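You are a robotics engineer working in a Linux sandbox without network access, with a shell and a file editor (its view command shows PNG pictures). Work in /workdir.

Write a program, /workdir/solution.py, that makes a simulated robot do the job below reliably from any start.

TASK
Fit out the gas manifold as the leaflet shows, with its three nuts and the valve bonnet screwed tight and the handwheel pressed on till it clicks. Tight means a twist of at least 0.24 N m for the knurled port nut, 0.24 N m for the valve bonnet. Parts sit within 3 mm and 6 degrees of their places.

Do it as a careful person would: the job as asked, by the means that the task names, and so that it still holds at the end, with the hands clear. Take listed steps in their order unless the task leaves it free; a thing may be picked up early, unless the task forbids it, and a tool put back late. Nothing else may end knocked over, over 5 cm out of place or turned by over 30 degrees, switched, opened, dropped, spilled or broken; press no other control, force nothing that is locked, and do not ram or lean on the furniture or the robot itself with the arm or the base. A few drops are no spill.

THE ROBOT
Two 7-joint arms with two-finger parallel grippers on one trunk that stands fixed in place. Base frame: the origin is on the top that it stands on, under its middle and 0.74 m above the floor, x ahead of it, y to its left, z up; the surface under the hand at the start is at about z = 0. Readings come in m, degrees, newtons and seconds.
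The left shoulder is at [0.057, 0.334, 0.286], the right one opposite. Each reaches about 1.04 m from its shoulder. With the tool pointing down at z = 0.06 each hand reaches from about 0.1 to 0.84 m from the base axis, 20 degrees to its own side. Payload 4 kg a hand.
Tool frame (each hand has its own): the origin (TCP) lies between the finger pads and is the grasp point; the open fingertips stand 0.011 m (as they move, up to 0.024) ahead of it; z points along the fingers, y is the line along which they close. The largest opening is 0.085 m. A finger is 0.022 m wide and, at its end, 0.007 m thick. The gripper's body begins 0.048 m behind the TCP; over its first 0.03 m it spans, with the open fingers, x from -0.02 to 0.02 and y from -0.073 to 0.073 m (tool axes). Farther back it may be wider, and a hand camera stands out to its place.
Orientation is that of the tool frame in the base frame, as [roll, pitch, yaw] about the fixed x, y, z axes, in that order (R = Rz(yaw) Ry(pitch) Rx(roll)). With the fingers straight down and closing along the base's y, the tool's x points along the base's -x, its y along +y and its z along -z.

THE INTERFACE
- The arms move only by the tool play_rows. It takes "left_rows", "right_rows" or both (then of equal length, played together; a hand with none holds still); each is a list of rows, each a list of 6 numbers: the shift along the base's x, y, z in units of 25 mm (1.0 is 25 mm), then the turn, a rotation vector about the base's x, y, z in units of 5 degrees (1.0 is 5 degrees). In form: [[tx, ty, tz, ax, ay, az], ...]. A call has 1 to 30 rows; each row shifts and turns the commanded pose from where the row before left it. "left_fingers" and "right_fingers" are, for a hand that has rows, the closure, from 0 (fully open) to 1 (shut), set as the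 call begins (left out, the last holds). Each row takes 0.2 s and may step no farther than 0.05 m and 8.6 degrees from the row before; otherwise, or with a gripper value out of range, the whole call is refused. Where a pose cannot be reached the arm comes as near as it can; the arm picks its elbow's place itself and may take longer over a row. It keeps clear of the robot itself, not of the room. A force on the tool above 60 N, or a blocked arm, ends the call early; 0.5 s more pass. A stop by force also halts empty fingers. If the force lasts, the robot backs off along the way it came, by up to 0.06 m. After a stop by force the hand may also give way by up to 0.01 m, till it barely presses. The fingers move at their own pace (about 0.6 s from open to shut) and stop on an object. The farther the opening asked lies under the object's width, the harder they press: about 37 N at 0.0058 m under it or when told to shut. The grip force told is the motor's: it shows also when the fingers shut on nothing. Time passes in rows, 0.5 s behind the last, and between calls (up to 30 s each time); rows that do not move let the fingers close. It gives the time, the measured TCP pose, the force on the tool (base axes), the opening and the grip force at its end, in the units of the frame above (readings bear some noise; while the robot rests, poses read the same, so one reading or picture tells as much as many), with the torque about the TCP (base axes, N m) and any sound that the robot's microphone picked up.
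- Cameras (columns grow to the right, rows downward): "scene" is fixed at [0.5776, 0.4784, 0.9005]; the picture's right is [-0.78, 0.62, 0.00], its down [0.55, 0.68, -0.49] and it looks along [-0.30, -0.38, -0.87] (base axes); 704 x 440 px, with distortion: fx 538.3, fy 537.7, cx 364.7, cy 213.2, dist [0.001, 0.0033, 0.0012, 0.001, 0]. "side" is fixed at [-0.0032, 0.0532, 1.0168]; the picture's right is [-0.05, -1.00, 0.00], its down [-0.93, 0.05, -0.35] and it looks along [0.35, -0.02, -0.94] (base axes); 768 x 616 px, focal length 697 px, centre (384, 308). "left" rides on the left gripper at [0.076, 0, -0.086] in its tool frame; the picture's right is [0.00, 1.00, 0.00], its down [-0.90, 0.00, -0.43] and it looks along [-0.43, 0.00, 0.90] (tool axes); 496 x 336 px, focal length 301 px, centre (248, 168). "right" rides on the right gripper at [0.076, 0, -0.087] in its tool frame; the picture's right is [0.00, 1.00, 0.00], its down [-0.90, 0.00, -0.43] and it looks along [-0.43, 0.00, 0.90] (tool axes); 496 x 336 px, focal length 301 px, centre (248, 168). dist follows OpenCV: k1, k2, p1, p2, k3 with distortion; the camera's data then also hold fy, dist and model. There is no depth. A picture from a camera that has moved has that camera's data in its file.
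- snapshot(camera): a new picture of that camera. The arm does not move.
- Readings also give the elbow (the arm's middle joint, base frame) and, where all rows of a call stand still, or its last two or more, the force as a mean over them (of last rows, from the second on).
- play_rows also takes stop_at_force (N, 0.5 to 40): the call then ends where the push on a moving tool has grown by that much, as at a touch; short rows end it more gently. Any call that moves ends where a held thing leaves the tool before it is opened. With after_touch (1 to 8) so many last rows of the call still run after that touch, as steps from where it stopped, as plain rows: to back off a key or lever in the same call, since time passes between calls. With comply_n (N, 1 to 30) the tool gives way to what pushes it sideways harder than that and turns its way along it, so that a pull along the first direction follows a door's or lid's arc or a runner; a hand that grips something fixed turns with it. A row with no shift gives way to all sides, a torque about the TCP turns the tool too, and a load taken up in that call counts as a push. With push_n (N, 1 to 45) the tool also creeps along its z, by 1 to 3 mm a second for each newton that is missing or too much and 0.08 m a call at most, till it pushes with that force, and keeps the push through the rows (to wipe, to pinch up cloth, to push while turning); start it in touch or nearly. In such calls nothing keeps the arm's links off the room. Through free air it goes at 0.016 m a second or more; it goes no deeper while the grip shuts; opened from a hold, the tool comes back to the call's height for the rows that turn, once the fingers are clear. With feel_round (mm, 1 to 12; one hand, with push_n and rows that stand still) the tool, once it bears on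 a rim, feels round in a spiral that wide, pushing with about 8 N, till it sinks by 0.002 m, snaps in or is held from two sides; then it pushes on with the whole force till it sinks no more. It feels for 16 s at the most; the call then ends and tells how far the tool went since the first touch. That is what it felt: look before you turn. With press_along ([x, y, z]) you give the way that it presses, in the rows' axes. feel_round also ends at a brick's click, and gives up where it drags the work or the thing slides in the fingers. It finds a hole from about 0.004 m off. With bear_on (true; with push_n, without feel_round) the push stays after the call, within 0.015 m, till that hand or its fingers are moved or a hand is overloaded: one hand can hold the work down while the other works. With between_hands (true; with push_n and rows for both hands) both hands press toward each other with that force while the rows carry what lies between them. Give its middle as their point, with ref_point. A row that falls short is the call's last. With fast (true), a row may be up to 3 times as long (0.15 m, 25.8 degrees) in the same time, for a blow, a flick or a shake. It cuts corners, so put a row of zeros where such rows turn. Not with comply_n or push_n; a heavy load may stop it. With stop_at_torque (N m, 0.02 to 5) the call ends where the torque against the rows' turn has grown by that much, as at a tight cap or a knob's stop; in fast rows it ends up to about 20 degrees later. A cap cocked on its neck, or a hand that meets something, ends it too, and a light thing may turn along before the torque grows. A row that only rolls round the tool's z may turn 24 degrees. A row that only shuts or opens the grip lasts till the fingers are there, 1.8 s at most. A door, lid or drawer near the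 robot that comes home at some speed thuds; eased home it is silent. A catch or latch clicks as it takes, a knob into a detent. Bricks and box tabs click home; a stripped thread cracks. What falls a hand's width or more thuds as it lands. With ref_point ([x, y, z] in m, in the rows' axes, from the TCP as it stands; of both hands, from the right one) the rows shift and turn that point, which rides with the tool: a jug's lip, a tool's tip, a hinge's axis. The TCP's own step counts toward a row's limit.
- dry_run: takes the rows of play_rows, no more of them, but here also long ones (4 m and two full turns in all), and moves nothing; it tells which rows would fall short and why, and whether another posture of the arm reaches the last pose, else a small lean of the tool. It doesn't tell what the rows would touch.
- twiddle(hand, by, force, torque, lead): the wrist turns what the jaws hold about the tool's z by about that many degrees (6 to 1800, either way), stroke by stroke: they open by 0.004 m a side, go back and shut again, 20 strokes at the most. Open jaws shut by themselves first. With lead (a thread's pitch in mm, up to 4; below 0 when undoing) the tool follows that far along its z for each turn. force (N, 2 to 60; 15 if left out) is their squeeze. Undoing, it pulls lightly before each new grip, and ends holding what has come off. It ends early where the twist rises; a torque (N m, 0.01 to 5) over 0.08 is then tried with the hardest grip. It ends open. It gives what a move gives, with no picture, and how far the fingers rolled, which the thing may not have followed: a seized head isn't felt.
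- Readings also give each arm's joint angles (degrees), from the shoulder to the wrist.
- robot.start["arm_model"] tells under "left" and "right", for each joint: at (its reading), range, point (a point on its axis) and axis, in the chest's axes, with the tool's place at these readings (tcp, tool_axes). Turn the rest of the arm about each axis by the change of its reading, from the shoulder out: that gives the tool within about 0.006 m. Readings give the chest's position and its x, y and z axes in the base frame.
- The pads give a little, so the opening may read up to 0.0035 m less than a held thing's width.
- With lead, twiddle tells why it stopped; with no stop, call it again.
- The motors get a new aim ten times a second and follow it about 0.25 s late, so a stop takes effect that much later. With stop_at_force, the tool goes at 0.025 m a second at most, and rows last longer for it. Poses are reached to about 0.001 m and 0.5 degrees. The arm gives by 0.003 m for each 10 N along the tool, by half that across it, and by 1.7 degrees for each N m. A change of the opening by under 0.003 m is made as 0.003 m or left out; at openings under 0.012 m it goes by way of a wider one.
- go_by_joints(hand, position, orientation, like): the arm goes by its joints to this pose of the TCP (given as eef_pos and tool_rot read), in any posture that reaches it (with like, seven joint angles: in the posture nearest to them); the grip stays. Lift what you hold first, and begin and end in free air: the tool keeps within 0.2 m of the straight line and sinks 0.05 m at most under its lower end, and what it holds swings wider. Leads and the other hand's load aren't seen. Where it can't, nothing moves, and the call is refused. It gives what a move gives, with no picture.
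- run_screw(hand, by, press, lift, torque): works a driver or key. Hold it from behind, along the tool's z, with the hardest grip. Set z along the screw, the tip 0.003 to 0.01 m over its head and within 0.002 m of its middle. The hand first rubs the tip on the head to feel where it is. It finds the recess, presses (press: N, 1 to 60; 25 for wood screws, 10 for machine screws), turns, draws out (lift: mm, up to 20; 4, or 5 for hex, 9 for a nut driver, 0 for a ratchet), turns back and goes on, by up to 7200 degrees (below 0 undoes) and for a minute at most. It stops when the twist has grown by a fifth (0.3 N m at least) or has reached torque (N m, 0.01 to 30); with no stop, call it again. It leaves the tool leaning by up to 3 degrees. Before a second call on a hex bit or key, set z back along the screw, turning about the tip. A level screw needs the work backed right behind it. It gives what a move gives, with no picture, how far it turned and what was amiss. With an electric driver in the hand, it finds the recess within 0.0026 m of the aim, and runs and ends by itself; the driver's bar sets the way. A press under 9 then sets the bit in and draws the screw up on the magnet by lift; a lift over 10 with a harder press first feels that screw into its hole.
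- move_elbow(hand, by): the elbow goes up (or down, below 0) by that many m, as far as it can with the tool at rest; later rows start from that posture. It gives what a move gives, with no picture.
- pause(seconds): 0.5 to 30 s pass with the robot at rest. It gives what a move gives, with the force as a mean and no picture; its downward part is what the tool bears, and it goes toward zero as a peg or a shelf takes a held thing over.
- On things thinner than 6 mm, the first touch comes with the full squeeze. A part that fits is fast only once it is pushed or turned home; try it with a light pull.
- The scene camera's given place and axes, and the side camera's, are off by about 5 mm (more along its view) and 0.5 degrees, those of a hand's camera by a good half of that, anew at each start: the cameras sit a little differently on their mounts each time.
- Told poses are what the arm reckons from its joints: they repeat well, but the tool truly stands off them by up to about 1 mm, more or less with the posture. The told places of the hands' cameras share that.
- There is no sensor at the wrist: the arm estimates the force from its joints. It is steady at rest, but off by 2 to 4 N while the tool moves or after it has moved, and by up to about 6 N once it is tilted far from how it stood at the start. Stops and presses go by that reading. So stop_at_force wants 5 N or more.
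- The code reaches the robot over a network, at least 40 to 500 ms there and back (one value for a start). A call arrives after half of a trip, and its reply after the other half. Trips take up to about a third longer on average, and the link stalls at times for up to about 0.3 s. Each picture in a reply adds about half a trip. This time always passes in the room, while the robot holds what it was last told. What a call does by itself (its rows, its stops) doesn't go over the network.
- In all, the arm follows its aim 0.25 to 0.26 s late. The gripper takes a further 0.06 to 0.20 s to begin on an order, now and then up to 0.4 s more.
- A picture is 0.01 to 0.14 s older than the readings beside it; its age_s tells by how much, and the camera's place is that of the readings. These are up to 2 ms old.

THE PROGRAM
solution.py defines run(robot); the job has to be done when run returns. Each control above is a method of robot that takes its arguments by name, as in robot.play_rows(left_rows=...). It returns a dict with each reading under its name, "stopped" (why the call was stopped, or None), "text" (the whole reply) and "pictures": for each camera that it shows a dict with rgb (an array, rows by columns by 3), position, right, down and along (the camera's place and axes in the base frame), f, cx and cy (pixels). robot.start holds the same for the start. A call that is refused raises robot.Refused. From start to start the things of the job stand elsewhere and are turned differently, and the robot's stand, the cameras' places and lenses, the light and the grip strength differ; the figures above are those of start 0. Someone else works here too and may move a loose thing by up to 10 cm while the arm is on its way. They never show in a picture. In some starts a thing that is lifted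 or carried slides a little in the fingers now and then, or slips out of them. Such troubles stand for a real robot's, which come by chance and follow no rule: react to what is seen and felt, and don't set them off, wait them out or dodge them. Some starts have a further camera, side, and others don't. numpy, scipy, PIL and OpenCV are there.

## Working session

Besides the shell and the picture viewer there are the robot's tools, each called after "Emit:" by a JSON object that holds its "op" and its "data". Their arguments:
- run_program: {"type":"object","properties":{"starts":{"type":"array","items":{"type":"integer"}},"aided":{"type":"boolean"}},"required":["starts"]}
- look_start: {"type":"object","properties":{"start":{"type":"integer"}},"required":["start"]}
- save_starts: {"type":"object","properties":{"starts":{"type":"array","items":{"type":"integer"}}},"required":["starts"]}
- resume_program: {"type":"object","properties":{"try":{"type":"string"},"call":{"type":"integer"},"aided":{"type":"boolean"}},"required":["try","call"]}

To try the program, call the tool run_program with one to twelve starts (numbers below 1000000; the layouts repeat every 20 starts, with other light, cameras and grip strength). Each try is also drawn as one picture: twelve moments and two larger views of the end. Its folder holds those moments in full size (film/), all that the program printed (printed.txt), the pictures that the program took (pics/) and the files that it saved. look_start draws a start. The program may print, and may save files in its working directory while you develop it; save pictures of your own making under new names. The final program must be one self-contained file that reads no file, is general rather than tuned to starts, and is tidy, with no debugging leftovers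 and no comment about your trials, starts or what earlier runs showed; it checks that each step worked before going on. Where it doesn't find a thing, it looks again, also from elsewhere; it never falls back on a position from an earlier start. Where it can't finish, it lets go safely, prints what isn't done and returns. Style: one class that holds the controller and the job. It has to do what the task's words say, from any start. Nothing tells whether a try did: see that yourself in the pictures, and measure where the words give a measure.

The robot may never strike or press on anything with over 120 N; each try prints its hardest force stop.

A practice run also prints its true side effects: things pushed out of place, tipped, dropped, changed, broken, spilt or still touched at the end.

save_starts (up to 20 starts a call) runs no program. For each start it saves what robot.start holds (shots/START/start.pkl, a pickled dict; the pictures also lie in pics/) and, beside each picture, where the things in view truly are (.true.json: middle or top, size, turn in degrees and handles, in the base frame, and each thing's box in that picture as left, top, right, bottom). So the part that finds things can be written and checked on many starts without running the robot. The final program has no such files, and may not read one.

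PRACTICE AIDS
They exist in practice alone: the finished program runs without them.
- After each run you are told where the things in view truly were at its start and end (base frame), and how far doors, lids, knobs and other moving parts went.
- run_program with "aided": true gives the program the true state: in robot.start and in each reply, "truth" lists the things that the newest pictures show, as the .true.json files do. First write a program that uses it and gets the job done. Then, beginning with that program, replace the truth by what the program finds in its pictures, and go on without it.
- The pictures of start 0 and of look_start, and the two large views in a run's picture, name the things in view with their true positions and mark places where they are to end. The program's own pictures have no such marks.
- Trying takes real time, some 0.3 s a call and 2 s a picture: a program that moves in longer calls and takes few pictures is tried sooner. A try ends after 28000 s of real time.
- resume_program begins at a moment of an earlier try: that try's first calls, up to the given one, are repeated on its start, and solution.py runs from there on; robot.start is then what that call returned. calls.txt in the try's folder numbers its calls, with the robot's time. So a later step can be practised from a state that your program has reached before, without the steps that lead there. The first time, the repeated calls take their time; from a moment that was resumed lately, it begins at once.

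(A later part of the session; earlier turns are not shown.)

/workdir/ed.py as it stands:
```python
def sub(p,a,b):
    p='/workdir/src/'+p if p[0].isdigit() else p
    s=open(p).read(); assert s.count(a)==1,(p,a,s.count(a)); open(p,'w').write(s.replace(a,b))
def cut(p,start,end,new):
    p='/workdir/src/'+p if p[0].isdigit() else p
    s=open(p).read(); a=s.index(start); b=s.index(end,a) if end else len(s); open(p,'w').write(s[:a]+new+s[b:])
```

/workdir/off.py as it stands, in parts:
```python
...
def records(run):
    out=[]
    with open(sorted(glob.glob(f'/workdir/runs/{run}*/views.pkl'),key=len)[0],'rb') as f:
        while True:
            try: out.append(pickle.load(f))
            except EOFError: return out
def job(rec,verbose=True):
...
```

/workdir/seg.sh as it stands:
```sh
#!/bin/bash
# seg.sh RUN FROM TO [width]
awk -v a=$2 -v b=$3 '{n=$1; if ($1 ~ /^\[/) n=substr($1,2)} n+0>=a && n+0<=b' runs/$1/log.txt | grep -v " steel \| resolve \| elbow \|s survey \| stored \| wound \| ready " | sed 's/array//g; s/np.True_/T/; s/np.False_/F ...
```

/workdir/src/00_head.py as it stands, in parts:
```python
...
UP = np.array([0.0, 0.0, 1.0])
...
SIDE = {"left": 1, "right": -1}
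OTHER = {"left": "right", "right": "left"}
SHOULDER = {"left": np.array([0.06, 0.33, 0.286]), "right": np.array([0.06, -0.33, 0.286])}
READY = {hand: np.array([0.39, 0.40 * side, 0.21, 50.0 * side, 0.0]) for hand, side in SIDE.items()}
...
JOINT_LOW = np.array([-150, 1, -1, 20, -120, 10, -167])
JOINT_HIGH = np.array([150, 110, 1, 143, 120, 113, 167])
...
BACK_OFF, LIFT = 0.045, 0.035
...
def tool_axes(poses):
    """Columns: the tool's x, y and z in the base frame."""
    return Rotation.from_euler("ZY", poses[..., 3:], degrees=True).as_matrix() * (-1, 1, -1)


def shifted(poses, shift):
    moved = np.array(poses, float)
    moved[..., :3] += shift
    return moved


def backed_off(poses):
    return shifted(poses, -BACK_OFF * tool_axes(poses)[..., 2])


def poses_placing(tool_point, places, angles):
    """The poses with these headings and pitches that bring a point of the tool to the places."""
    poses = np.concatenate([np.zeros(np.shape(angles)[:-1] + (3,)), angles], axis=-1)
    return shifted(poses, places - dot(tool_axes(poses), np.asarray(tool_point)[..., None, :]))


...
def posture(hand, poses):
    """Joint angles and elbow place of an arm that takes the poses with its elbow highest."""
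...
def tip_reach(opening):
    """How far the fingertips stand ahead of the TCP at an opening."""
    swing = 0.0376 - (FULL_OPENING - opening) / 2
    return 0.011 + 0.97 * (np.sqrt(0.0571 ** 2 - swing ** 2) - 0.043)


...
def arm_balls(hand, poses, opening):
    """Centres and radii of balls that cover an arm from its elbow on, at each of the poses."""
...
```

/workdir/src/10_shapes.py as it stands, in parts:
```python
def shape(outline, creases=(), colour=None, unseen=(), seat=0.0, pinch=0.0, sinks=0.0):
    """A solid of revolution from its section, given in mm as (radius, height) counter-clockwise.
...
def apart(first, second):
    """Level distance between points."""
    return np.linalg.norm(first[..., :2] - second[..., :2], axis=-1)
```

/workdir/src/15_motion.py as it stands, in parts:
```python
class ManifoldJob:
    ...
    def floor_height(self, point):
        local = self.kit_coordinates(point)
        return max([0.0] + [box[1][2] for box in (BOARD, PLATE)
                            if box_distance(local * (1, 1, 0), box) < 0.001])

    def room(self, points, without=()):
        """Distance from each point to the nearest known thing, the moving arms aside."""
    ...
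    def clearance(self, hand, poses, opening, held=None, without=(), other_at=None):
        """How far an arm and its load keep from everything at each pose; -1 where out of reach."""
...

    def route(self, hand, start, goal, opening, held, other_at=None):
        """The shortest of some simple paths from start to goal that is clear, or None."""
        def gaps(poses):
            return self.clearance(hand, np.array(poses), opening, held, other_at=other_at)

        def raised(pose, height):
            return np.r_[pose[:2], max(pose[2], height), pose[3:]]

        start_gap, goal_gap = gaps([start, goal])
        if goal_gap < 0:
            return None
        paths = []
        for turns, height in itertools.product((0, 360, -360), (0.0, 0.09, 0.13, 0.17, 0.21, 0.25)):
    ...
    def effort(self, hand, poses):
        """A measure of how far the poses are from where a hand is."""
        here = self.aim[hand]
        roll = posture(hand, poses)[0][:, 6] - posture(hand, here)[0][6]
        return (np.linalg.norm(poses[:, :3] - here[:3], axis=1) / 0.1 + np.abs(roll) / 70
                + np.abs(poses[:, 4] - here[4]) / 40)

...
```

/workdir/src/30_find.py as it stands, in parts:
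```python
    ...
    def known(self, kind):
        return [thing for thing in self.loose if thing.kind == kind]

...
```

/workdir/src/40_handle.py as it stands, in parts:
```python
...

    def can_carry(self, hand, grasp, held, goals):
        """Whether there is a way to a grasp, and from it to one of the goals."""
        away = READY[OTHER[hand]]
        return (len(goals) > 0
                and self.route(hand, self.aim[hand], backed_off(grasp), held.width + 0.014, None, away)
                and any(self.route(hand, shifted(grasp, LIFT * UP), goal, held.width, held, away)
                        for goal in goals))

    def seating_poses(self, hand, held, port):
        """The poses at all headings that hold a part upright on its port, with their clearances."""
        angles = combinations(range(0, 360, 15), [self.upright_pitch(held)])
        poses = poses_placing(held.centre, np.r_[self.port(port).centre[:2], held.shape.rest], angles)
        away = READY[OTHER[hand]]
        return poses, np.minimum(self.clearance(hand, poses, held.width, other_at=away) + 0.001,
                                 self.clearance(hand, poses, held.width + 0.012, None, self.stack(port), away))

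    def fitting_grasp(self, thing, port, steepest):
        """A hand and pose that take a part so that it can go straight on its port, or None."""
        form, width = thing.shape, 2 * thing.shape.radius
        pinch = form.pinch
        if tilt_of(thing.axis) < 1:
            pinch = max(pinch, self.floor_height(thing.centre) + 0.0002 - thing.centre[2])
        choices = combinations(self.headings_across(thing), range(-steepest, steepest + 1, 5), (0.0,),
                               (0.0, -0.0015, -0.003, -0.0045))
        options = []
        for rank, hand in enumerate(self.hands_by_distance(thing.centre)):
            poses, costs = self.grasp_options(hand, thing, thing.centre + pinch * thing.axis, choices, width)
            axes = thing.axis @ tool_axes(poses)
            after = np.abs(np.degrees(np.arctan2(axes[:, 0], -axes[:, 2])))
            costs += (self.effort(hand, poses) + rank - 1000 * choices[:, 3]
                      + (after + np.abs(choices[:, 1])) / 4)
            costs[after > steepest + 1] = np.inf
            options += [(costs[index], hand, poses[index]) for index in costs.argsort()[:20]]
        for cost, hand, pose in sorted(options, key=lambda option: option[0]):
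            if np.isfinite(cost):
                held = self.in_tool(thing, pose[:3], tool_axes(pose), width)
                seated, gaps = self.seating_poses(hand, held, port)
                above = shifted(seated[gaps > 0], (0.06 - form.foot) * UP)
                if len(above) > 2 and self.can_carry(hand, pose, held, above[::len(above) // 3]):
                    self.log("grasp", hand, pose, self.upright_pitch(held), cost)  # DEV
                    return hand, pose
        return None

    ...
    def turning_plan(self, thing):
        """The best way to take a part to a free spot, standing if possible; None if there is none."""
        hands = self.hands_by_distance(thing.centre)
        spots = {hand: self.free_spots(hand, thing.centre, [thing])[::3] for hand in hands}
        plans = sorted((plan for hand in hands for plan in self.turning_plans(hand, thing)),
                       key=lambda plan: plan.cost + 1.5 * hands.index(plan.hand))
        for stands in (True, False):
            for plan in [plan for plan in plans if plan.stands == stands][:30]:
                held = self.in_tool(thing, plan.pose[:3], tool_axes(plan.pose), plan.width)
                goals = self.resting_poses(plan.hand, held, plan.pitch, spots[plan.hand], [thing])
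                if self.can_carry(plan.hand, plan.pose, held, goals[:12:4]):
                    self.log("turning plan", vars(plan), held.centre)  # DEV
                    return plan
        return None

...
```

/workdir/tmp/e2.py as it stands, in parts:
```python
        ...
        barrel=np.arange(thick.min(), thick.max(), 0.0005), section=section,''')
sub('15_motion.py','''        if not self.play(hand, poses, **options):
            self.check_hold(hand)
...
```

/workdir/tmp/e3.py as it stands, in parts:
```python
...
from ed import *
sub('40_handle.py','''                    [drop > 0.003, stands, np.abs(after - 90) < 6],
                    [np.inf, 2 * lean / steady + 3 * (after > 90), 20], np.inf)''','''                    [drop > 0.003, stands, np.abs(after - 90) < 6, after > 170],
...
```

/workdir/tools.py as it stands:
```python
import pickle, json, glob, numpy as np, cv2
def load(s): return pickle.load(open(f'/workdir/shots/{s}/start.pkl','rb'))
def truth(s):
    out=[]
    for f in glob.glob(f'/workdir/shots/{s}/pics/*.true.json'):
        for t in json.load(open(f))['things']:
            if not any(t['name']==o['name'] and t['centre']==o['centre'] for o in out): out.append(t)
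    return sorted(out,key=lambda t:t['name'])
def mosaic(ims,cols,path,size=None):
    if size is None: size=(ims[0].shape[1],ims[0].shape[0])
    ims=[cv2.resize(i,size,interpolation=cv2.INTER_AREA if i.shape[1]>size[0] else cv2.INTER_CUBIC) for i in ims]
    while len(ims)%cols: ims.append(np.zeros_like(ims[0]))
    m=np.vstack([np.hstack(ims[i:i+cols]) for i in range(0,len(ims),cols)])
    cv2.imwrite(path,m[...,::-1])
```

```bash
cd /workdir && python - <<'E'
from tools import *
for i in range(20):
    T=truth(i)
    print(i,' '.join(f"({t['centre'][0]:.2f},{t['centre'][1]:.2f},{t['centre'][2]*1000:.0f})" for t in T if any(k in t['name'] for k in('ferrule',))), '|', ' '.join(f"{t['name'].split()[-1][:1] if not t['name'].split()[-1].isdigit() else 'n'}({t['centre'][0]:.2f},{t['centre'][1]:.2f})" for t in T if any(k in t['name'] for k in('nut','poppet','bonnet','handwheel'))))
E
ls runs/020_start23/pics | head -3; ls runs/020_start23/pics | wc -l
```

```text
0 (0.23,0.40,17) (0.32,0.40,17) (0.17,0.15,7) | n(0.19,-0.27) n(0.25,0.10) n(0.28,-0.33) b(0.47,-0.26) h(0.38,-0.33) p(0.33,-0.31)
1 (0.19,0.35,7) (0.19,0.12,10) (0.29,-0.04,17) | n(0.19,0.02) n(0.18,-0.20) n(0.27,-0.32) b(0.36,-0.35) h(0.45,-0.23) p(0.50,-0.26)
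2 (0.19,0.06,11) (0.29,0.05,17) (0.28,-0.02,17) | n(0.32,-0.30) n(0.19,-0.06) n(0.22,-0.23) b(0.44,-0.48) h(0.53,-0.40) p(0.45,-0.36)
3 (0.13,0.15,7) (0.24,0.32,17) (0.23,0.16,17) | n(0.23,0.11) n(0.17,-0.11) n(0.16,-0.24) b(0.47,-0.37) h(0.35,-0.42) p(0.48,-0.28)
4 (0.19,0.21,17) (0.15,0.38,7) (0.13,0.28,7) | n(0.18,-0.14) n(0.13,0.07) n(0.17,-0.24) b(0.46,-0.37) h(0.33,-0.35) p(0.35,-0.27)
5 (0.26,0.07,17) (0.26,0.13,17) (0.17,0.40,7) | n(0.18,-0.06) n(0.26,-0.31) n(0.17,-0.20) b(0.46,-0.28) h(0.34,-0.23) p(0.36,-0.31)
6 (0.19,0.16,10) (0.28,0.24,17) (0.24,0.43,7) | n(0.31,-0.25) n(0.19,-0.20) n(0.29,0.03) b(0.44,-0.22) h(0.34,-0.33) p(0.53,-0.35)
7 (0.29,0.25,17) (0.31,0.20,17) (0.24,-0.03,17) | n(0.23,-0.21) n(0.22,-0.44) n(0.27,-0.08) b(0.59,-0.40) h(0.50,-0.48) p(0.33,-0.42)
8 (0.16,0.21,17) (0.13,0.06,7) (0.17,0.38,17) | n(0.23,0.08) n(0.16,-0.20) n(0.22,-0.32) b(0.36,-0.33) h(0.38,-0.23) p(0.33,-0.23)
9 (0.29,0.35,17) (0.19,0.07,7) (0.19,0.12,7) | n(0.26,0.03) n(0.22,-0.28) n(0.25,-0.10) b(0.37,-0.28) h(0.34,-0.39) p(0.53,-0.27)
10 (0.23,0.16,17) (0.18,-0.08,7) (0.31,0.20,17) | n(0.29,0.00) n(0.29,-0.20) n(0.30,-0.35) b(0.38,-0.32) h(0.42,-0.41) p(0.48,-0.42)
11 (0.17,0.13,7) (0.28,0.19,17) (0.26,-0.01,17) | n(0.19,0.26) n(0.19,0.01) n(0.22,-0.19) b(0.52,-0.22) h(0.41,-0.27) p(0.53,-0.36)
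12 (0.18,0.17,7) (0.27,0.25,17) (0.30,0.26,17) | n(0.18,-0.10) n(0.18,0.00) n(0.19,-0.22) b(0.41,-0.35) h(0.43,-0.23) p(0.47,-0.35)
13 (0.25,0.37,17) (0.13,0.29,7) (0.16,0.25,17) | n(0.20,-0.08) n(0.14,-0.20) n(0.14,-0.01) b(0.48,-0.26) h(0.29,-0.35) p(0.37,-0.24)
14 (0.17,0.11,17) (0.23,-0.02,17) (0.18,-0.05,17) | n(0.25,-0.15) n(0.17,0.02) n(0.21,-0.28) b(0.39,-0.40) h(0.42,-0.48) p(0.28,-0.45)
15 (0.30,0.28,17) (0.27,0.34,17) (0.28,0.07,17) | n(0.17,-0.20) n(0.18,-0.12) n(0.29,-0.04) b(0.52,-0.40) h(0.34,-0.27) p(0.41,-0.26)
16 (0.16,0.17,17) (0.17,0.04,17) (0.21,-0.05,17) | n(0.18,-0.13) n(0.25,-0.34) n(0.17,-0.31) b(0.47,-0.28) h(0.46,-0.40) p(0.40,-0.31)
17 (0.20,0.20,17) (0.16,0.41,17) (0.16,0.32,17) | n(0.14,-0.28) n(0.19,0.09) n(0.13,-0.09) b(0.39,-0.35) h(0.30,-0.21) p(0.50,-0.33)
18 (0.19,0.39,7) (0.28,0.06,17) (0.30,0.37,17) | n(0.22,0.11) n(0.29,0.19) n(0.19,-0.00) b(0.38,-0.25) h(0.55,-0.29) p(0.48,-0.37)
19 (0.16,0.28,17) (0.22,0.06,17) (0.25,0.38,11) | n(0.21,-0.18) n(0.17,0.03) n(0.21,-0.04) b(0.44,-0.32) h(0.35,-0.27) p(0.29,-0.36)
000_left.json
000_left.png
000_right.json
176
```

View /workdir/runs/020_start23/film/11_671s.png

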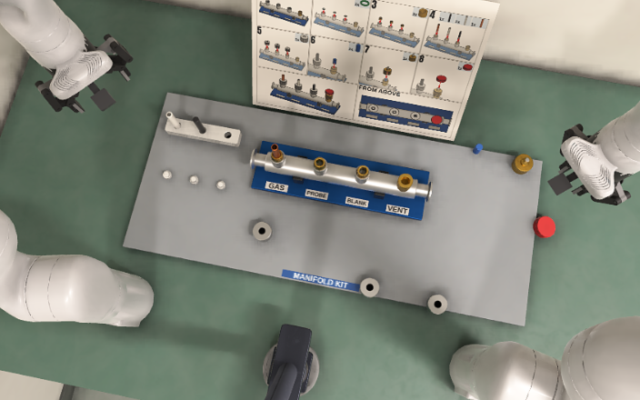

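```bash
cd /workdir && grep -h "TROUBLE\|grasp \|plan\|inspected" runs/020_start21/log.txt | tail -14 | cut -c1-220 | sed 's/array//g'; echo; grep -h "TROUBLE\|grasp \|plan\|inspected" runs/020_start37/log.txt | tail -16 | cut -c1-260| sed 's/array//g'; echo;  grep -h "TROUBLE\|grasp \|plan\|inspected" runs/020_start24/log.txt | tail -22 | cut -c1-200| sed 's/array//g'
```

```text
185 p59 308s inspected ferrule [0.1897 0.1226 0.0096] 91.3491 [-0.9982 0.0555 -0.0235] 0.5600 | TRUE [0.189, 0.123, 0.01] tilt 90 err [ 0.7 -0.4 -0.4]
185 p59 308s turning plan {'cost': 6.8967, 'hand': 'left', 'pose': ([ 0.2026, 0.1219, 0.0295, 176.8203, -40. ]), 'width': 0.0195, 'pitch': 30, 'stands': np.True_} [0.003 0. 0.0235]
205 p64 340s inspected ferrule [0.257 0.1065 0.0168] 9.1799e-05 [-0. -0. 1.] 0.7472 | TRUE [0.256, 0.108, 0.017] tilt 180 err [ 1. -1.5 -0.2]
205 p64 340s grasp left [ 0.257 0.1065 0.0393 280. 0. ] 1.1366e-05 0.6231
231 p71 380s inspected ferrule [0.1939 0.3487 0.0068] 7.3121e-05 [0. 0. 1.] 0.5812 | TRUE [0.192, 0.349, 0.007] tilt 0 err [ 1.9 -0.3 -0.2]
231 p71 380s TROUBLE no grasp was found for the ferrule
239 p74 408s inspected ferrule [0.1939 0.3492 0.0067] 0.0001 [0. 0. 1.] 0.6257 | TRUE [0.192, 0.349, 0.007] tilt 0 err [ 1.9 0.2 -0.3]
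239 p74 408s TROUBLE no grasp was found for the ferrule
246 p77 437s inspected ferrule [0.1939 0.3491 0.0067] 0.0001 [ 0. -0. 1.] 0.6231 | TRUE [0.192, 0.349, 0.007] tilt 0 err [ 1.9 0.1 -0.3]
246 p77 437s TROUBLE no grasp was found for the ferrule
253 p80 465s inspected ferrule [0.194 0.3492 0.0067] 0.0001 [ 0. -0. 1.] 0.6512 | TRUE [0.192, 0.349, 0.007] tilt 0 err [ 2. 0.2 -0.3]
253 p80 465s TROUBLE no grasp was found for the ferrule
260 p83 494s inspected ferrule [0.194 0.3491 0.0067] 0.0001 [0. 0. 1.] 0.6146 | TRUE [0.192, 0.349, 0.007] tilt 0 err [ 2. 0.1 -0.3]
260 p83 494s TROUBLE no grasp was found for the ferrule

109 p38 212s TROUBLE the fingers missed the ring
112 p39 215s inspected ring [0.3076 0.3164 0.021 ] 9.5454e-06 [0. 0. 1.] 0.8383 | TRUE [0.309, 0.316, 0.021] tilt 2 err [-1.4 0.4 -0. ]
112 p39 215s grasp left [ 0.3076 0.3164 0.0425 10. 0. ] -5.0541e-06 3.2618
135 p44 250s inspected ring [0.3087 0.37 0.021 ] 5.4668e-06 [ 0. -0. 1.] 0.8098 | TRUE [0.31, 0.37, 0.021] tilt 1 err [-1.3 -0. -0. ]
135 p44 250s grasp left [ 0.3087 0.37 0.0425 60. 0. ] 1.5143e-06 2.9761
160 p51 289s inspected ferrule [0.2034 0.1982 0.0169] 0.0001 [-0. 0. 1.] 0.6097 | TRUE [0.204, 0.198, 0.017] tilt 0 err [-0.6 0.2 -0.1]
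160 p51 289s grasp left [ 0.2097 0.1993 0.0386 10. 15. ] 15.0000 9.0665
186 p58 331s inspected ferrule [0.1598 0.3194 0.0169] 0.0003 [ 0. -0. 1.] 0.6509 | TRUE [0.161, 0.319, 0.017] tilt 0 err [-1.2 0.4 -0.1]
186 p58 331s grasp right [ 0.166 0.3183 0.0386 170. -15. ] -14.9997 21.0844
214 p65 383s inspected ferrule [0.1549 0.4058 0.0169] 0.0001 [0. 0. 1.] 0.6592 | TRUE [0.156, 0.406, 0.017] tilt 0 err [-1.1 -0.2 -0.1]
214 p65 383s grasp right [ 0.159 0.401 0.0386 130. -15. ] -15.0000 24.3185
222 p66 412s TROUBLE the fingers met something on the way to the ferrule
224 p66 417s TROUBLE the left camera cannot get a view of [0.155 0.406 0.017]
226 p66 450s TROUBLE the left camera cannot get a view of [0.155 0.406 0.017]
228 p66 484s TROUBLE the left camera cannot get a view of [0.155 0.406 0.017]
231 p66 523s TROUBLE the left camera cannot get a view of [0.155 0.406 0.017]

98 p36 192s inspected ring [0.3105 0.2658 0.0209] 8.2334e-06 [0. 0. 1.] 0.7759 | TRUE [0.31, 0.265, 0.021] tilt 0 err [ 0.5 0.8 -0.1]
98 p36 192s grasp left [ 0.3105 0.2658 0.0424 30. 0. ] -7.8658e-06 3.0159
119 p41 228s inspected ring [0.31 0.3207 0.0209] 8.8315e-06 [0. 0. 1.] 0.7469 | TRUE [0.31, 0.32, 0.021] tilt 0 err [-0. 0.7 -0.1]
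119 p41 228s grasp left [ 0.31 0.3207 0.0424 50. 0. ] -7.3676e-06 3.0020
145 p48 275s inspected ferrule [0.1918 0.2129 0.0168] 0.0001 [-0. -0. 1.] 0.5952 | TRUE [0.191, 0.212, 0.017] tilt 0 err [ 0.8 0.9 -0.2]
145 p48 275s grasp right [ 0.1934 0.2115 0.0392 320. 5. ] 5.0000 11.4119
153 p49 303s TROUBLE there is no way to the GAS port
167 p53 341s inspected ferrule [0.2451 0.2203 0.0169] 0.0001 [-0. -0. 1.] 0.5815 | TRUE [0.245, 0.22, 0.017] tilt 0 err [ 0.1 0.3 -0.1]
167 p53 341s grasp left [ 0.2488 0.2224 0.039 210. -10. ] -10.0001 6.3389
197 p60 399s inspected ferrule [0.1293 0.2812 0.0069] 7.8935e-05 [ 0. -0. 1.] 0.5985 | TRUE [0.129, 0.281, 0.007] tilt 0 err [ 0.3 0.2 -0.1]
197 p60 399s grasp right [ 0.1366 0.277 0.0279 150. -20. ] -19.9999 25.6132
226 p67 460s inspected ferrule [0.1529 0.3845 0.0069] 3.2678e-05 [-0. 0. 1.] 0.6000 | TRUE [0.153, 0.384, 0.007] tilt 0 err [-0.1 0.5 -0.1]
226 p67 460s grasp right [ 0.1583 0.3781 0.0279 130. -20. ] -20.0000 26.6762
232 p68 478s TROUBLE the ferrule is no longer where it was seen
246 p73 508s inspected ferrule [0.0881 0.4044 0.0069] 8.4923e-05 [-0. 0. 1.] 0.5955 | TRUE [0.088, 0.405, 0.007] tilt 0 err [ 0.1 -0.6 -0.1]
246 p73 508s TROUBLE no grasp was found for the ferrule
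253 p76 542s inspected ferrule [0.0879 0.4045 0.0068] 7.7303e-05 [-0. 0. 1.] 0.5965 | TRUE [0.088, 0.405, 0.007] tilt 0 err [-0.1 -0.5 -0.2]
253 p76 542s TROUBLE no grasp was found for the ferrule
260 p79 578s inspected ferrule [0.0879 0.4044 0.0068] 7.6654e-05 [-0. 0. 1.] 0.5820 | TRUE [0.088, 0.405, 0.007] tilt 0 err [-0.1 -0.6 -0.2]
260 p79 578s TROUBLE no grasp was found for the ferrule
267 p82 612s inspected ferrule [0.0879 0.4046 0.0068] 8.4872e-05 [-0. 0. 1.] 0.5842 | TRUE [0.088, 0.405, 0.007] tilt 0 err [-0.1 -0.4 -0.2]
267 p82 612s TROUBLE no grasp was found for the ferrule
```

```bash
cd /workdir && cat > t12.py <<'E'
from off import *
def why(j,hand,pose,opening,without):
    q=posture(hand,pose[None])[0][0]
    bad=[i+1 for i in range(7) if not JOINT_LOW[i]<=q[i]<=JOINT_HIGH[i]]
    c,r=arm_balls(hand,pose[None],opening); g=j.room(c,without)[0]-r; i=g.argmin()
    return f'q{q.round(0)} bad{bad} gap {g[i]*1000:.1f} at {c[0,i].round(3)} r {r[i]}'
if __name__=='__main__':
  for run,p in (('020_start37',65),('020_start21',71),('020_start24',73)):
    R=records(run); j=job(R[p-1]); j.aim={h:READY[h].copy() for h in SIDE}
    thing=min(j.known('ferrule'),key=lambda t:apart(t.centre,SHOULDER['left'])); thing.centre[2]=j.floor_height(thing.centre)+0.0068; print(run,thing.centre,j.kit_origin,[(t.kind,t.centre.round(3)) for t in j.loose if t.centre[1]>0.1])
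    rad=np.degrees(np.arctan2(*(thing.centre-SHOULDER['left'])[1::-1]))
    for dh in (0,-40):
      for pitch in (20,30,40,50,60):
        pose=poses_placing((0,0,tip_reach(0.0195)),thing.centre-0.002*UP,np.r_[rad+dh,pitch])
        print(dh,pitch,why(j,'left',pose,0.0335,[thing]),'|',why(j,'left',backed_off(pose),0.0335,[thing])[-70:])
E
python t12.py | sed 's/  */ /g'
```

```text
020_start37 [0.1545 0.4059 0.0168] [ 0.3647 0.0302 -0. ] [('copper pipe', array([0.41 , 0.268, 0.049])), ('blanking rod', array([0.41 , 0.32 , 0.049])), ('ceramic tube', array([0.41 , 0.372, 0.049])), ('ferrule', array([0.155, 0.406, 0.017]))]
0 20 q[-39. 32. 0. 146. 0. 22. 180.] bad[4, 7] gap 2.2 at [0.177 0.394 0.013] r 0.0005 | 0. 141. 0. 36. 180.] bad[7] gap 21.8 at [0.145 0.385 0.194] r 0.031
0 30 q[-39. 38. 0. 137. 0. 35. 180.] bad[7] gap 0.4 at [0.177 0.394 0.011] r 0.0005 | 32. 0. 47. -180.] bad[7] gap 39.4 at [0.195 0.408 0.05 ] r 0.0005
0 40 q[-39. 45. 0. 128. 0. 47. 180.] bad[7] gap -1.3 at [0.176 0.393 0.009] r 0.0005 | 23. 0. 57. -180.] bad[7] gap 33.2 at [0.199 0.411 0.044] r 0.0005
0 50 q[ -39. 53. 0. 119. 0. 58. -180.] bad[7] gap -2.7 at [0.176 0.392 0.008] r 0.0005 | 13. 0. 67. -180.] bad[7] gap 26.2 at [0.202 0.414 0.037] r 0.0005
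0 60 q[-39. 61. 0. 111. -0. 68. 180.] bad[7] gap -4.0 at [0.175 0.391 0.006] r 0.0005 | . 105. -0. 77. 180.] bad[7] gap 18.5 at [0.205 0.416 0.029] r 0.0005
-40 20 q[-19. 32. 0. 148. 21. 20. 180.] bad[4, 7] gap 2.2 at [0.164 0.382 0.013] r 0.0005 | . 12. 34. -172.] bad[4, 7] gap 20.0 at [0.133 0.396 0.194] r 0.031
-40 30 q[ -15. 38. 0. 140. 16. 32. -179.] bad[7] gap 0.4 at [0.164 0.382 0.011] r 0.0005 | 35. 11. 44. -175.] bad[7] gap 39.4 at [0.186 0.381 0.05 ] r 0.0005
-40 40 q[ -13. 45. 0. 131. 13. 44. -179.] bad[7] gap -1.3 at [0.163 0.382 0.009] r 0.0005 | 26. 10. 54. -176.] bad[7] gap 33.2 at [0.192 0.381 0.044] r 0.0005
-40 50 q[ -11. 52. 0. 123. 12. 54. -179.] bad[7] gap -2.7 at [0.162 0.382 0.008] r 0.0005 | 17. 10. 64. -177.] bad[7] gap 26.2 at [0.196 0.381 0.037] r 0.0005
-40 60 q[ -10. 60. 0. 115. 11. 65. -179.] bad[7] gap -8.9 at [0.279 0.395 0.027] r 0.026 | 109. 9. 73. -177.] bad[7] gap 5.1 at [0.318 0.394 0.05 ] r 0.026
020_start21 [0.1958 0.3483 0.0068] [ 0.4152 0.03 -0.0001] [('copper pipe', array([0.461, 0.268, 0.049])), ('blanking rod', array([0.461, 0.32 , 0.049])), ('ceramic tube', array([0.461, 0.372, 0.049])), ('ferrule', array([0.196, 0.348, 0.007]))]
0 20 q[ -8. 34. 0. 143. 0. 22. -180.] bad[4, 7] gap -3.2 at [0.209 0.326 0.003] r 0.0005 | 39. 0. 35. -180.] bad[7] gap 34.5 at [0.224 0.328 0.045] r 0.0005
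0 30 q[ -8. 40. 0. 134. -0. 36. -180.] bad[7] gap -3.7 at [0.21 0.327 0.012] r 0.006 | . 129. -0. 47. 180.] bad[7] gap 29.4 at [0.231 0.329 0.04 ] r 0.0005
0 40 q[ -8. 47. 0. 125. 0. 48. -180.] bad[7] gap -5.8 at [0.211 0.327 0.01 ] r 0.006 | 20. 0. 58. -180.] bad[7] gap 23.3 at [0.237 0.33 0.034] r 0.0005
0 50 q[ -8. 55. 0. 116. -0. 59. 180.] bad[7] gap -8.0 at [0.212 0.327 0.008] r 0.006 | . 110. 0. 68. 180.] bad[7] gap 16.2 at [0.241 0.33 0.027] r 0.0005
0 60 q[ -8. 62. 0. 108. 0. 70. 180.] bad[7] gap -18.9 at [0.321 0.357 0.017] r 0.026 | . 101. -0. 78. 180.] bad[7] gap -10.4 at [0.359 0.362 0.04 ] r 0.026
-40 20 q[ 10. 34. 0. 146. 22. 20. 180.] bad[4, 7] gap -4.4 at [0.208 0.365 0.009] r 0.0035 | 42. 13. 33. -171.] bad[7] gap 34.5 at [0.208 0.32 0.045] r 0.0005
-40 30 q[ 14. 40. 0. 137. 17. 33. -178.] bad[7] gap -4.7 at [0.209 0.364 0.009] r 0.0035 | 33. 12. 44. -174.] bad[7] gap 29.4 at [0.232 0.346 0.04 ] r 0.0005
-40 40 q[ 17. 47. 0. 129. 14. 44. -178.] bad[7] gap -5.8 at [0.218 0.361 0.01 ] r 0.006 | 24. 11. 54. -176.] bad[7] gap 23.3 at [0.215 0.308 0.034] r 0.0005
-40 50 q[ 19. 54. 0. 120. 13. 55. -178.] bad[7] gap -8.0 at [0.219 0.361 0.008] r 0.006 | 15. 11. 64. -176.] bad[7] gap 16.2 at [0.219 0.306 0.027] r 0.0005
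-40 60 q[ 20. 62. 0. 112. 12. 66. -179.] bad[7] gap -18.9 at [0.297 0.275 0.017] r 0.026 | 106. 10. 74. -177.] bad[7] gap -4.3 at [0.339 0.267 0.04 ] r 0.026
020_start24 [0.0905 0.406 0.0068] [ 0.3651 -0.0196 -0.0001] [('copper pipe', array([0.41 , 0.218, 0.049])), ('blanking rod', array([0.41 , 0.27 , 0.049])), ('ceramic tube', array([0.41 , 0.322, 0.049])), ('ferrule', array([0.091, 0.406, 0.007]))]
0 20 q[-68. 35. 0. 153. 0. 12. 180.] bad[4, 7] gap -32.3 at [0.086 0.369 0.142] r 0.031 | 48. 0. 28. 180.] bad[4, 7] gap -17.2 at [0.073 0.39 0.184] r 0.031
0 30 q[-68. 40. 0. 144. 0. 26. 180.] bad[4, 7] gap -8.3 at [0.077 0.399 0.146] r 0.031 | 0. 139. -0. 39. 180.] bad[7] gap 14.0 at [0.085 0.42 0.185] r 0.031
0 40 q[-68. 47. 0. 135. -0. 38. 180.] bad[7] gap -23.6 at [0.174 0.614 0.575] r 0.09 | 0. 130. 0. 50. 180.] bad[7] gap -2.3 at [0.181 0.632 0.295] r 0.05
0 50 q[ -68. 54. 0. 126. 0. 50. -180.] bad[7] gap -55.3 at [0.187 0.645 0.534] r 0.09 | 121. 0. 60. -180.] bad[7] gap -45.7 at [0.199 0.676 0.249] r 0.05
0 60 q[-68. 62. 0. 118. 0. 60. 180.] bad[7] gap -83.3 at [0.198 0.673 0.486] r 0.09 | 0. 112. 0. 69. 180.] bad[7] gap -80.9 at [0.213 0.711 0.195] r 0.05
-40 20 q[-45. 36. 0. 155. 35. 10. 161.] bad[4, 6] gap -28.8 at [0.063 0.38 0.142] r 0.031 | 12. 26. -176.] bad[4, 7] gap -19.2 at [0.077 0.387 0.184] r 0.031
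-40 30 q[-41. 40. 0. 146. 16. 24. 176.] bad[4, 7] gap -12.6 at [0.085 0.392 0.146] r 0.031 | 142. 10. 37. -178.] bad[7] gap 5.8 at [0.105 0.402 0.185] r 0.031
-40 40 q[-39. 47. 0. 138. 12. 36. 179.] bad[7] gap -1.3 at [ 0.09 0.425 -0.001] r 0.0005 | 33. 9. 47. -178.] bad[7] gap 33.2 at [0.135 0.403 0.034] r 0.0005
-40 50 q[-37. 54. 0. 129. 10. 47. 179.] bad[7] gap -2.8 at [ 0.109 0.389 -0.002] r 0.0005 | 24. 8. 57. -179.] bad[7] gap 26.1 at [0.139 0.405 0.027] r 0.0005
-40 60 q[-37. 62. 0. 121. 9. 57. 180.] bad[7] gap -9.0 at [0.205 0.458 0.017] r 0.026 | 115. 7. 67. -179.] bad[7] gap 13.5 at [0.239 0.476 0.04 ] r 0.026
```

```bash
cd /workdir && grep -l LOST runs/*/log.txt; for r in runs/020_start*; do awk '/STEP/{k=$5} /gripped/ && k ~ /ring/ {print $0}' $r/log.txt; done | cut -c1-80 | sed 's/ \+/ /g' | paste - - ; grep -h "verify ring" runs/020*/log.txt | sed 's/.*verify ring//; s/\([ [(-]\)0\./\1./g' | cut -c1-120
```

```text
runs/018_start17/log.txt
78 p32 139s gripped 0.0192 [ 0.0003 -0.0004 -0. ]	100 p37 170s gripped 0.0196 [-0.0001 0.0005 -0.0004]
124 p42 204s gripped 0.0192 [ 0.0007 0.0001 -0. ]	77 p31 145s gripped 0.0192 [ 0.0004 0.0002 -0.0001]
98 p36 177s gripped 0.0197 [ 0.0003 -0.0007 -0.0002]	122 p41 214s gripped 0.0197 [-0.0004 0.0001 -0.0002]
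77 p32 166s gripped 0.0196 [ 0.0001 0.0003 -0.0001]	100 p37 204s gripped 0.0193 [ 0.0001 0.0005 -0.0003]
126 p42 247s gripped 0.0196 [ 0.0002 -0.0005 0.0003]	78 p32 162s gripped 0.0192 [ 0.0006 -0.0003 0.0006]
104 p37 202s gripped 0.0192 [0.0004 0.0009 0.0002]	125 p42 238s gripped 0.0196 [-0.0003 -0.0004 -0.0002]
75 p30 153s gripped 0.0191 [ 0.0001 -0. 0.0011]	98 p35 190s gripped 0.0194 [-0.0004 0.0004 0.0003]
140 p40 268s gripped 0.0194 [-0.0005 0.0004 -0. ]	81 p31 167s gripped 0.0197 [0.0006 0.0004 0.0004]
102 p36 196s gripped 0.0197 [ 0.0001 -0.0004 -0.0005]	141 p41 261s gripped 0.0191 [-0.0001 -0.0002 -0. ]
77 p32 157s gripped 0.014 [-0.0003 0.0022 0.0009]	88 p34 175s gripped 0.0196 [0.0001 0.0004 0.0006]
109 p39 210s gripped 0.0196 [-0.0003 0.0005 -0.0003]	131 p44 248s gripped 0.0192 [0.0001 0. 0.0003]
85 p33 179s gripped 0.0192 [ 0.0001 -0.0005 0.0003]	107 p38 209s gripped 0.0151 [ 0.0014 -0.0008 0.0001]
118 p40 225s gripped 0.0192 [0.0007 0.0001 0.0004]	141 p45 260s gripped 0.0197 [ 0. -0.0001 -0.0001]
75 p31 173s gripped 0.0192 [-0.0006 0.0002 0.0005]	98 p36 212s gripped 0.0196 [0.0001 0.0007 0.0001]
120 p41 252s gripped 0.0192 [ 0.0003 0.0011 -0.0001]	76 p31 142s gripped 0.0192 [ 0.0007 -0.0003 0.0002]
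97 p36 171s gripped 0.0196 [-0.0007 0.0004 0.0003]	119 p41 204s gripped 0.0196 [-0.0001 0. 0.0005]
 GAS [.0016 .0002 .0005] .4482 .8710 | TRUE [.415, .15, .094] tilt 0 err [2. .2 .5]
 PROBE [.0009 .0001 .0012] 2.4750 .8269 | TRUE [.415, .07, .094] tilt 0 err [1.1 .1 1.2]
 BLANK [ .0014 -. .003 ] 12.4258 .8336 | TRUE [.416, -.01, .096] tilt 13 err [.5 . 1. ]
 GAS [.0005 .0003 .0014] 3.3939 .7388 | TRUE [.415, .05, .094] tilt 0 err [-. -.1 1.4]
 PROBE [.0007 . .0014] 2.1708 .7596 | TRUE [.416, -.03, .094] tilt 0 err [-.8 -.4 1.4]
 BLANK [-.0005 . .0035] 7.5907 .7829 | TRUE [.414, -.11, .096] tilt 16 err [-. -.4 1.5]
 GAS [.0004 .0017 .0011] 1.9871 .5672 | TRUE [.365, .101, .094] tilt 0 err [ .9 -.2 1.1]
 PROBE [.0009 .0012 .0005] .8474 .5778 | TRUE [.365, .02, .094] tilt 0 err [1.2 .3 .5]
 BLANK [ .0004 -. .0016] 1.0040 .8625 | TRUE [.365, -.06, .094] tilt 0 err [ .4 -.9 1.6]
 GAS [.0006 .0005 .0006] 1.6792 .7564 | TRUE [.365, .1, .094] tilt 0 err [.5 .9 .6]
 PROBE [.0001 .0006 .0008] 2.8024 .7439 | TRUE [.364, .02, .094] tilt 0 err [1.2 1. .8]
 BLANK [-.0001 .0003 .0004] 2.7980 .6622 | TRUE [.365, -.06, .094] tilt 0 err [.2 .7 .4]
 GAS [-.0005 .001 .0009] 3.3507 .7263 | TRUE [.415, .15, .094] tilt 0 err [-.4 .6 .9]
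 PROBE [-.0013 .001 .0033] 14.7598 .7598 | TRUE [.414, .071, .097] tilt 22 err [-.5 -.3 .3]
 PROBE [-.0013 .0006 .0042] 11.5124 .5987 | TRUE [.415, .071, .098] tilt 5 err [-1.4 -.8 .2]
 GAS [. .0007 .001 ] 1.5685 .7160 | TRUE [.415, .0, .094] tilt 0 err [-.3 .8 1. ]
 PROBE [-.0018 .0009 .0033] 9.3008 .7598 | TRUE [.414, -.08, .097] tilt 18 err [-.9 1. .3]
 PROBE [-.0009 .0012 .0017] 14.0373 .7140 | TRUE [.415, -.08, .094] tilt 0 err [-.9 1.3 1.7]
 GAS [-.0002 -. .0003] 4.1403 .7912 | TRUE [.415, .15, .094] tilt 0 err [-.6 -.6 .3]
 PROBE [.0006 .0003 .0004] 1.1385 .9064 | TRUE [.415, .07, .094] tilt 0 err [ .1 -.3 .4]
 BLANK [.0003 .0001 .0011] .4200 .8477 | TRUE [.415, -.01, .094] tilt 0 err [-.1 -.5 1.1]
 GAS [-.0008 .0005 .0021] 4.4529 .8598 | TRUE [.364, .15, .096] tilt 13 err [-.2 .7 .1]
 PROBE [-.0005 .0003 .0003] 1.4854 .8873 | TRUE [.365, .07, .094] tilt 0 err [-.8 .5 .3]
 BLANK [-.0009 .0008 .0009] 1.4253 .8805 | TRUE [.365, -.01, .094] tilt 0 err [-1.1 1. .9]
 GAS [-.0004 .0002 .0013] 3.8418 .6814 | TRUE [.415, .15, .094] tilt 0 err [-1. .3 1.3]
 PROBE [-.0001 .0004 .0017] 2.9384 .7529 | TRUE [.415, .071, .094] tilt 0 err [-.8 -.5 1.7]
 BLANK [ .0006 -. .0015] 4.4102 .7181 | TRUE [.415, -.01, .094] tilt 0 err [-.3 . 1.5]
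 GAS [. .0011 .001 ] 3.5809 .7217 | TRUE [.365, .101, .094] tilt 0 err [-.1 .2 1. ]
 PROBE [-.0002 .0009 .0008] 1.7318 .6782 | TRUE [.365, .02, .094] tilt 0 err [-.5 1. .8]
 BLANK [-.0002 .0005 .0007] 4.1807 .7513 | TRUE [.365, -.06, .094] tilt 0 err [-.7 .6 .7]
```

```bash
cd /workdir && python - <<'E'
from ed import *
sub('15_motion.py','''    def route(self, hand, start, goal, opening, held, other_at=None):
        """The shortest of some simple paths from start to goal that is clear, or None."""
        def gaps(poses):
            return self.clearance(hand, np.array(poses), opening, held, other_at=other_at)
''','''    def route(self, hand, start, goal, opening, held, without=(), other_at=None):
        """The shortest of some simple paths from start to goal that is clear, or None."""
        def gaps(poses):
            return self.clearance(hand, np.array(poses), opening, held, without, other_at)
''')
cut('40_handle.py','    def can_carry(','    def seating_poses(','''    def can_carry(self, hand, thing, grasp, held, goals):
        """Whether there is a way to a grasp on a thing, and from it to one of the goals."""
        away = READY[OTHER[hand]]
        return (len(goals) > 0
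                and self.route(hand, self.aim[hand], backed_off(grasp), held.width + 0.014, None, (), away)
                and any(self.route(hand, shifted(grasp, LIFT * UP), goal, held.width, held, [thing], away)
                        for goal in goals))

''')
sub('40_handle.py','self.can_carry(hand, pose, held,','self.can_carry(hand, thing, pose, held,')
sub('40_handle.py','self.can_carry(plan.hand, plan.pose,','self.can_carry(plan.hand, thing, plan.pose,')
E
cat > t13.py <<'E'
from t12 import *
for run,p in (('020_start24',73),):
    R=records(run); j=job(R[p-1]); j.aim={h:READY[h].copy() for h in SIDE}
    thing=min(j.known('ferrule'),key=lambda t:apart(t.centre,SHOULDER['left'])); thing.centre[2]=j.floor_height(thing.centre)+0.0068
    rad=np.degrees(np.arctan2(*(thing.centre-SHOULDER['left'])[1::-1]))
    for dh in (0,-30,-60):
      for pitch in (-25,-30,-35,-40):
        pose=poses_placing((0,0,tip_reach(0.0195)),thing.centre-0.002*UP,np.r_[rad+dh+180,pitch])
        print(dh,pitch,why(j,'left',pose,0.0335,[thing]),'|',why(j,'left',backed_off(pose),0.0335,[thing])[-50:], j.route('left',READY['left'],backed_off(pose),0.0335,None) is not None)
    print(j.fitting_grasp(thing,'BLANK',55), j.turning_plan(thing))
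for run,p,port in (('020_start24',49,'GAS'),('020_start23',56,'PROBE')):
    R=records(run); j=job(R[p]); print(j.aim, j.held)
E
python t13.py | sed 's/  */ /g'
```

```text
0 -25 q[-68. 37. 0. 148. 0. 19. -0.] bad[4] gap 1.2 at [0.072 0.424 0.002] r 0.0005 | 0.] bad[4] gap 28.5 at [0.091 0.428 0.171] r 0.026 False
0 -30 q[-68. 40. 0. 144. 0. 26. -0.] bad[4] gap 0.4 at [0.072 0.424 0.001] r 0.0005 | 0.] bad[] gap 39.3 at [0.081 0.445 0.04 ] r 0.0005 True
0 -35 q[-68. 43. 0. 139. -0. 32. 0.] bad[] gap -7.3 at [0.167 0.597 0.593] r 0.09 | 0.] bad[] gap 22.0 at [0.172 0.608 0.316] r 0.05 True
0 -40 q[-68. 47. 0. 135. -0. 38. -0.] bad[] gap -23.6 at [0.174 0.614 0.575] r 0.09 | -0.] bad[] gap -2.3 at [0.181 0.632 0.295] r 0.05 False
-30 -25 q[-49. 38. 0. 150. 15. 18. -5.] bad[4] gap 1.2 at [0.084 0.431 0.002] r 0.0005 | 2.] bad[4] gap 23.0 at [0.111 0.412 0.171] r 0.026 False
-30 -30 q[-48. 40. 0. 145. 12. 25. -2.] bad[4] gap 0.4 at [0.084 0.431 0.001] r 0.0005 | 2.] bad[] gap 36.7 at [0.123 0.421 0.169] r 0.026 True
-30 -35 q[-47. 43. 0. 141. 10. 31. -1.] bad[] gap -0.5 at [0.083 0.431 0. ] r 0.0005 | 2.] bad[] gap 36.4 at [0.104 0.446 0.037] r 0.0005 True
-30 -40 q[-46. 47. 0. 136. 9. 37. -1.] bad[] gap -1.3 at [ 0.083 0.43 -0.001] r 0.0005 | 1.] bad[] gap 33.2 at [0.106 0.448 0.034] r 0.0005 True
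-60 -25 q[-29. 39. 0. 154. 38. 14. -18.] bad[4] gap 1.2 at [0.097 0.431 0.002] r 0.0005 | 3.] bad[4] gap 13.8 at [0.112 0.401 0.171] r 0.026 False
-60 -30 q[-27. 41. 0. 149. 27. 21. -9.] bad[4] gap 0.4 at [0.097 0.431 0.001] r 0.0005 | .] bad[4] gap 24.1 at [0.108 0.384 0.05 ] r 0.0005 False
-60 -35 q[-25. 44. 0. 145. 22. 27. -6.] bad[4] gap -0.5 at [0.097 0.431 0. ] r 0.0005 | 2.] bad[] gap 27.1 at [0.112 0.385 0.049] r 0.0005 True
-60 -40 q[-24. 47. 0. 141. 19. 33. -4.] bad[] gap -1.3 at [ 0.096 0.431 -0.001] r 0.0005 | 2.] bad[] gap 30.1 at [0.116 0.386 0.047] r 0.0005 True
turning plan {'cost': np.float64(3.15), 'hand': 'left', 'pose': array([ 0.1043, 0.411 , 0.0276, 200. , -35. ]), 'width': np.float64(0.0195), 'pitch': -35, 'stands': np.True_} [-0. 0. 0.0254]
None namespace(cost=np.float64(3.15), hand='left', pose=array([ 0.1043, 0.411 , 0.0276, 200. , -35. ]), width=np.float64(0.0195), pitch=-35, stands=np.True_)
{'left': array([ 0.39, 0.4 , 0.21, 50. , 0. ]), 'right': array([ 0.2462, 0.2188, 0.065 , -40. , 5.0001])} {'left': None, 'right': namespace(kind='ferrule', shape=namespace(barrel=array([-0.0063, -0.0058, -0.0053, -0.0048, -0.0043, -0.0038, -0.0033, -0.0028, -0.0023, -0.0018, -0.0013, -0.0008, -0.0003, 0.0002, 0.0007, 0.0012, 0.0017, 0.0022, 0.0027, 0.0032, 0.0037,
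 0.0042, 0.0047, 0.0052, 0.0057, 0.0062]), section=array([[ 0.0062, -0.0064],
 [ 0.0097, -0.0063],
 [ 0.0097, 0.0065],
 [ 0.0062, 0.0066]]), normals=array([[ 0.0282, -0.9996],
 [ 1. , -0. ],
 [ 0.0282, 0.9996],
 [-1. , -0. ]]), creases=(0, 1, 2, 3), unseen=(), colour='brass', solid=array([[False, False, False, ..., False, False, False],
 [False, False, False, ..., False, False, False],
 [False, False, False, ..., False, False, False],
 ...,
 [False, False, False, ..., False, False, False],
 [False, False, False, ..., False, False, False],
 [False, False, False, ..., False, False, False]], shape=(400, 120)), radius=np.float64(0.00975), foot=np.float64(-0.0064), top=np.float64(0.0066), seat=0.103, rest=0.103, pinch=-0.002), centre=array([0.0001, 0. , 0.0224]), axis=array([ 0.0872, -0. , -0.9962]), stand=None, score=0.0, missed=0, clicked=False, width=0.0196)}
{'left': array([ 0.39, 0.4 , 0.21, 50. , 0. ]), 'right': array([ 0.2513, 0.1795, 0.0641, 0. , 15. ])} {'left': None, 'right': namespace(kind='ferrule', shape=namespace(barrel=array([-0.0063, -0.0058, -0.0053, -0.0048, -0.0043, -0.0038, -0.0033, -0.0028, -0.0023, -0.0018, -0.0013, -0.0008, -0.0003, 0.0002, 0.0007, 0.0012, 0.0017, 0.0022, 0.0027, 0.0032, 0.0037,
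 0.0042, 0.0047, 0.0052, 0.0057, 0.0062]), section=array([[ 0.0062, -0.0064],
 [ 0.0097, -0.0063],
 [ 0.0097, 0.0065],
 [ 0.0062, 0.0066]]), normals=array([[ 0.0282, -0.9996],
 [ 1. , -0. ],
 [ 0.0282, 0.9996],
 [-1. , -0. ]]), creases=(0, 1, 2, 3), unseen=(), colour='brass', solid=array([[False, False, False, ..., False, False, False],
 [False, False, False, ..., False, False, False],
 [False, False, False, ..., False, False, False],
 ...,
 [False, False, False, ..., False, False, False],
 [False, False, False, ..., False, False, False],
 [False, False, False, ..., False, False, False]], shape=(400, 120)), radius=np.float64(0.00975), foot=np.float64(-0.0064), top=np.float64(0.0066), seat=0.103, rest=0.103, pinch=-0.002), centre=array([-0.0002, 0. , 0.022 ]), axis=array([ 0.2588, -0. , -0.9659]), stand=None, score=0.0, missed=0, clicked=False, width=0.0196)}
```

```bash
cd /workdir && ./seg.sh 020_start24 145 157 200; cat > t13.py <<'E'
from t12 import *
for run,p,port,at in (('020_start24',49,'GAS',[0.1934,0.2115,0.0742,-40,5]),('020_start23',56,'PROBE',[0.134,0.1572,0.0635,20,15])):
    R=records(run); j=job(R[p]); hand='right'; j.aim[hand]=np.array(at); held=j.held[hand]
    stack=j.stack(port); guide = max(stack, key=lambda thing: thing.centre[2] + thing.shape.top)
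    entry = guide.centre + guide.shape.top * UP
    rise = entry[2] - held.shape.foot - held.shape.rest
    seated, gaps = j.seating_poses(hand, held, port); print(gaps.round(3))
    back = -tool_axes(seated)[..., 0] * (1, 1, 0)
    for share in (0.3, 0.6, 1.0):
        aside = shifted(seated, (rise + 0.018) * UP + 0.04 * share * back)
        gaps = np.minimum(gaps, j.clearance(hand, aside, held.width, held) - 0.002)
    print(gaps.round(3))
    cost = j.effort(hand, aside) - 400 * np.minimum(gaps, 0.012)
    print([(aside[i][3], j.route(hand,j.aim[hand],aside[i],held.width,held) is not None) for i in cost.argsort()])
    print(why(j,hand,j.aim[hand],held.width,[]), j.clearance(hand,j.aim[hand][None],held.width,held))
E
python t13.py | sed 's/  */ /g; s/np.float64//g'
```

```text
145 p48 275s inspected ferrule [.1918 .2129 .0168] .0001 [-. -. 1.] .5952 | TRUE [.191, .212, .017] tilt 0 err [ .8 .9 -.2]
145 p48 275s grasp right [ .1934 .2115 .0392 320. 5. ] 5.0000 11.4119
149 p49 296s  last look [-.001 -.0007 . ] .7528 [ .0004 .0004 -.0004]
152 p49 302s  gripped .0196 [-.0006 -.0006 -.0001]
153 p49 303s  lifted [.0001 . .0224] | TRUE held [-.0003 -.0002 .0222] tilt 1
153 p49 303s TROUBLE there is no way to the GAS port
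156 p50 316s  held [ . -.0006 .0216] [ .1185 -.0003 -.993 ] was [.0001 . .0224] [.68, .68, .74, .72, .37, .47, .48, .38] | TRUE held [-. -.0006 .0223] tilt 1
[ 0.004 0.004 0.004 -1. -1. 0.004 0.004 0.004 0.004 0.004 0.004 0.004 0.004 0.004 0.004 0.004 0.004 0.004 0.004 0.004 0.004 0.004 0.004 0.004]
[ 0.004 0.004 0.004 -1.002 -1.002 0.004 0.004 0.004 0.004 0.004 0.004 0.004 0.004 0.004 0.004 0.004 0.004 0.004 0.004 0.004 0.004 0.004 0.004 0.004]
[((300.0), False), ((285.0), False), ((270.0), False), ((315.0), False), ((255.0), False), ((330.0), False), ((240.0), True), ((345.0), False), ((225.0), True), ((0.0), False), ((210.0), True), ((15.0), False), ((195.0), True), ((30.0), False), ((180.0), True), ((165.0), True), ((150.0), True), ((135.0), True), ((120.0), True), ((105.0), True), ((90.0), True), ((75.0), True), ((45.0), False), ((60.0), False)]
q[74. 46. 0. 83. -6. 49. 70.] bad[] gap 5.0 at [ 0.145 -0.041 0.58 ] r 0.09 [0.005]
[ 0.001 0.001 0.001 -1. -1. 0.001 0.001 0.001 0.001 0.001 0.001 0.001 0.001 0.001 0.001 0.001 0.001 0.001 0.001 0.001 0.001 0.001 0.001 0.001]
[ 0.001 0.001 0.001 -1.002 -1.002 0.001 0.001 0.001 0.001 0.001 0.001 0.001 0.001 0.001 0.001 0.001 0.001 0.001 0.001 0.001 0.001 0.001 0.001 0.001]
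[((345.0), False), ((0.0), False), ((330.0), False), ((15.0), False), ((30.0), False), ((315.0), False), ((300.0), False), ((285.0), False), ((270.0), True), ((255.0), True), ((240.0), True), ((225.0), True), ((210.0), True), ((195.0), True), ((180.0), True), ((165.0), True), ((150.0), True), ((135.0), True), ((120.0), True), ((105.0), False), ((90.0), False), ((75.0), False), ((45.0), False), ((60.0), False)]
q[ 74. 46. 0. 86. -14. 57. 135.] bad[] gap 5.0 at [ 0.145 -0.037 0.576] r 0.09 [0.005]
```

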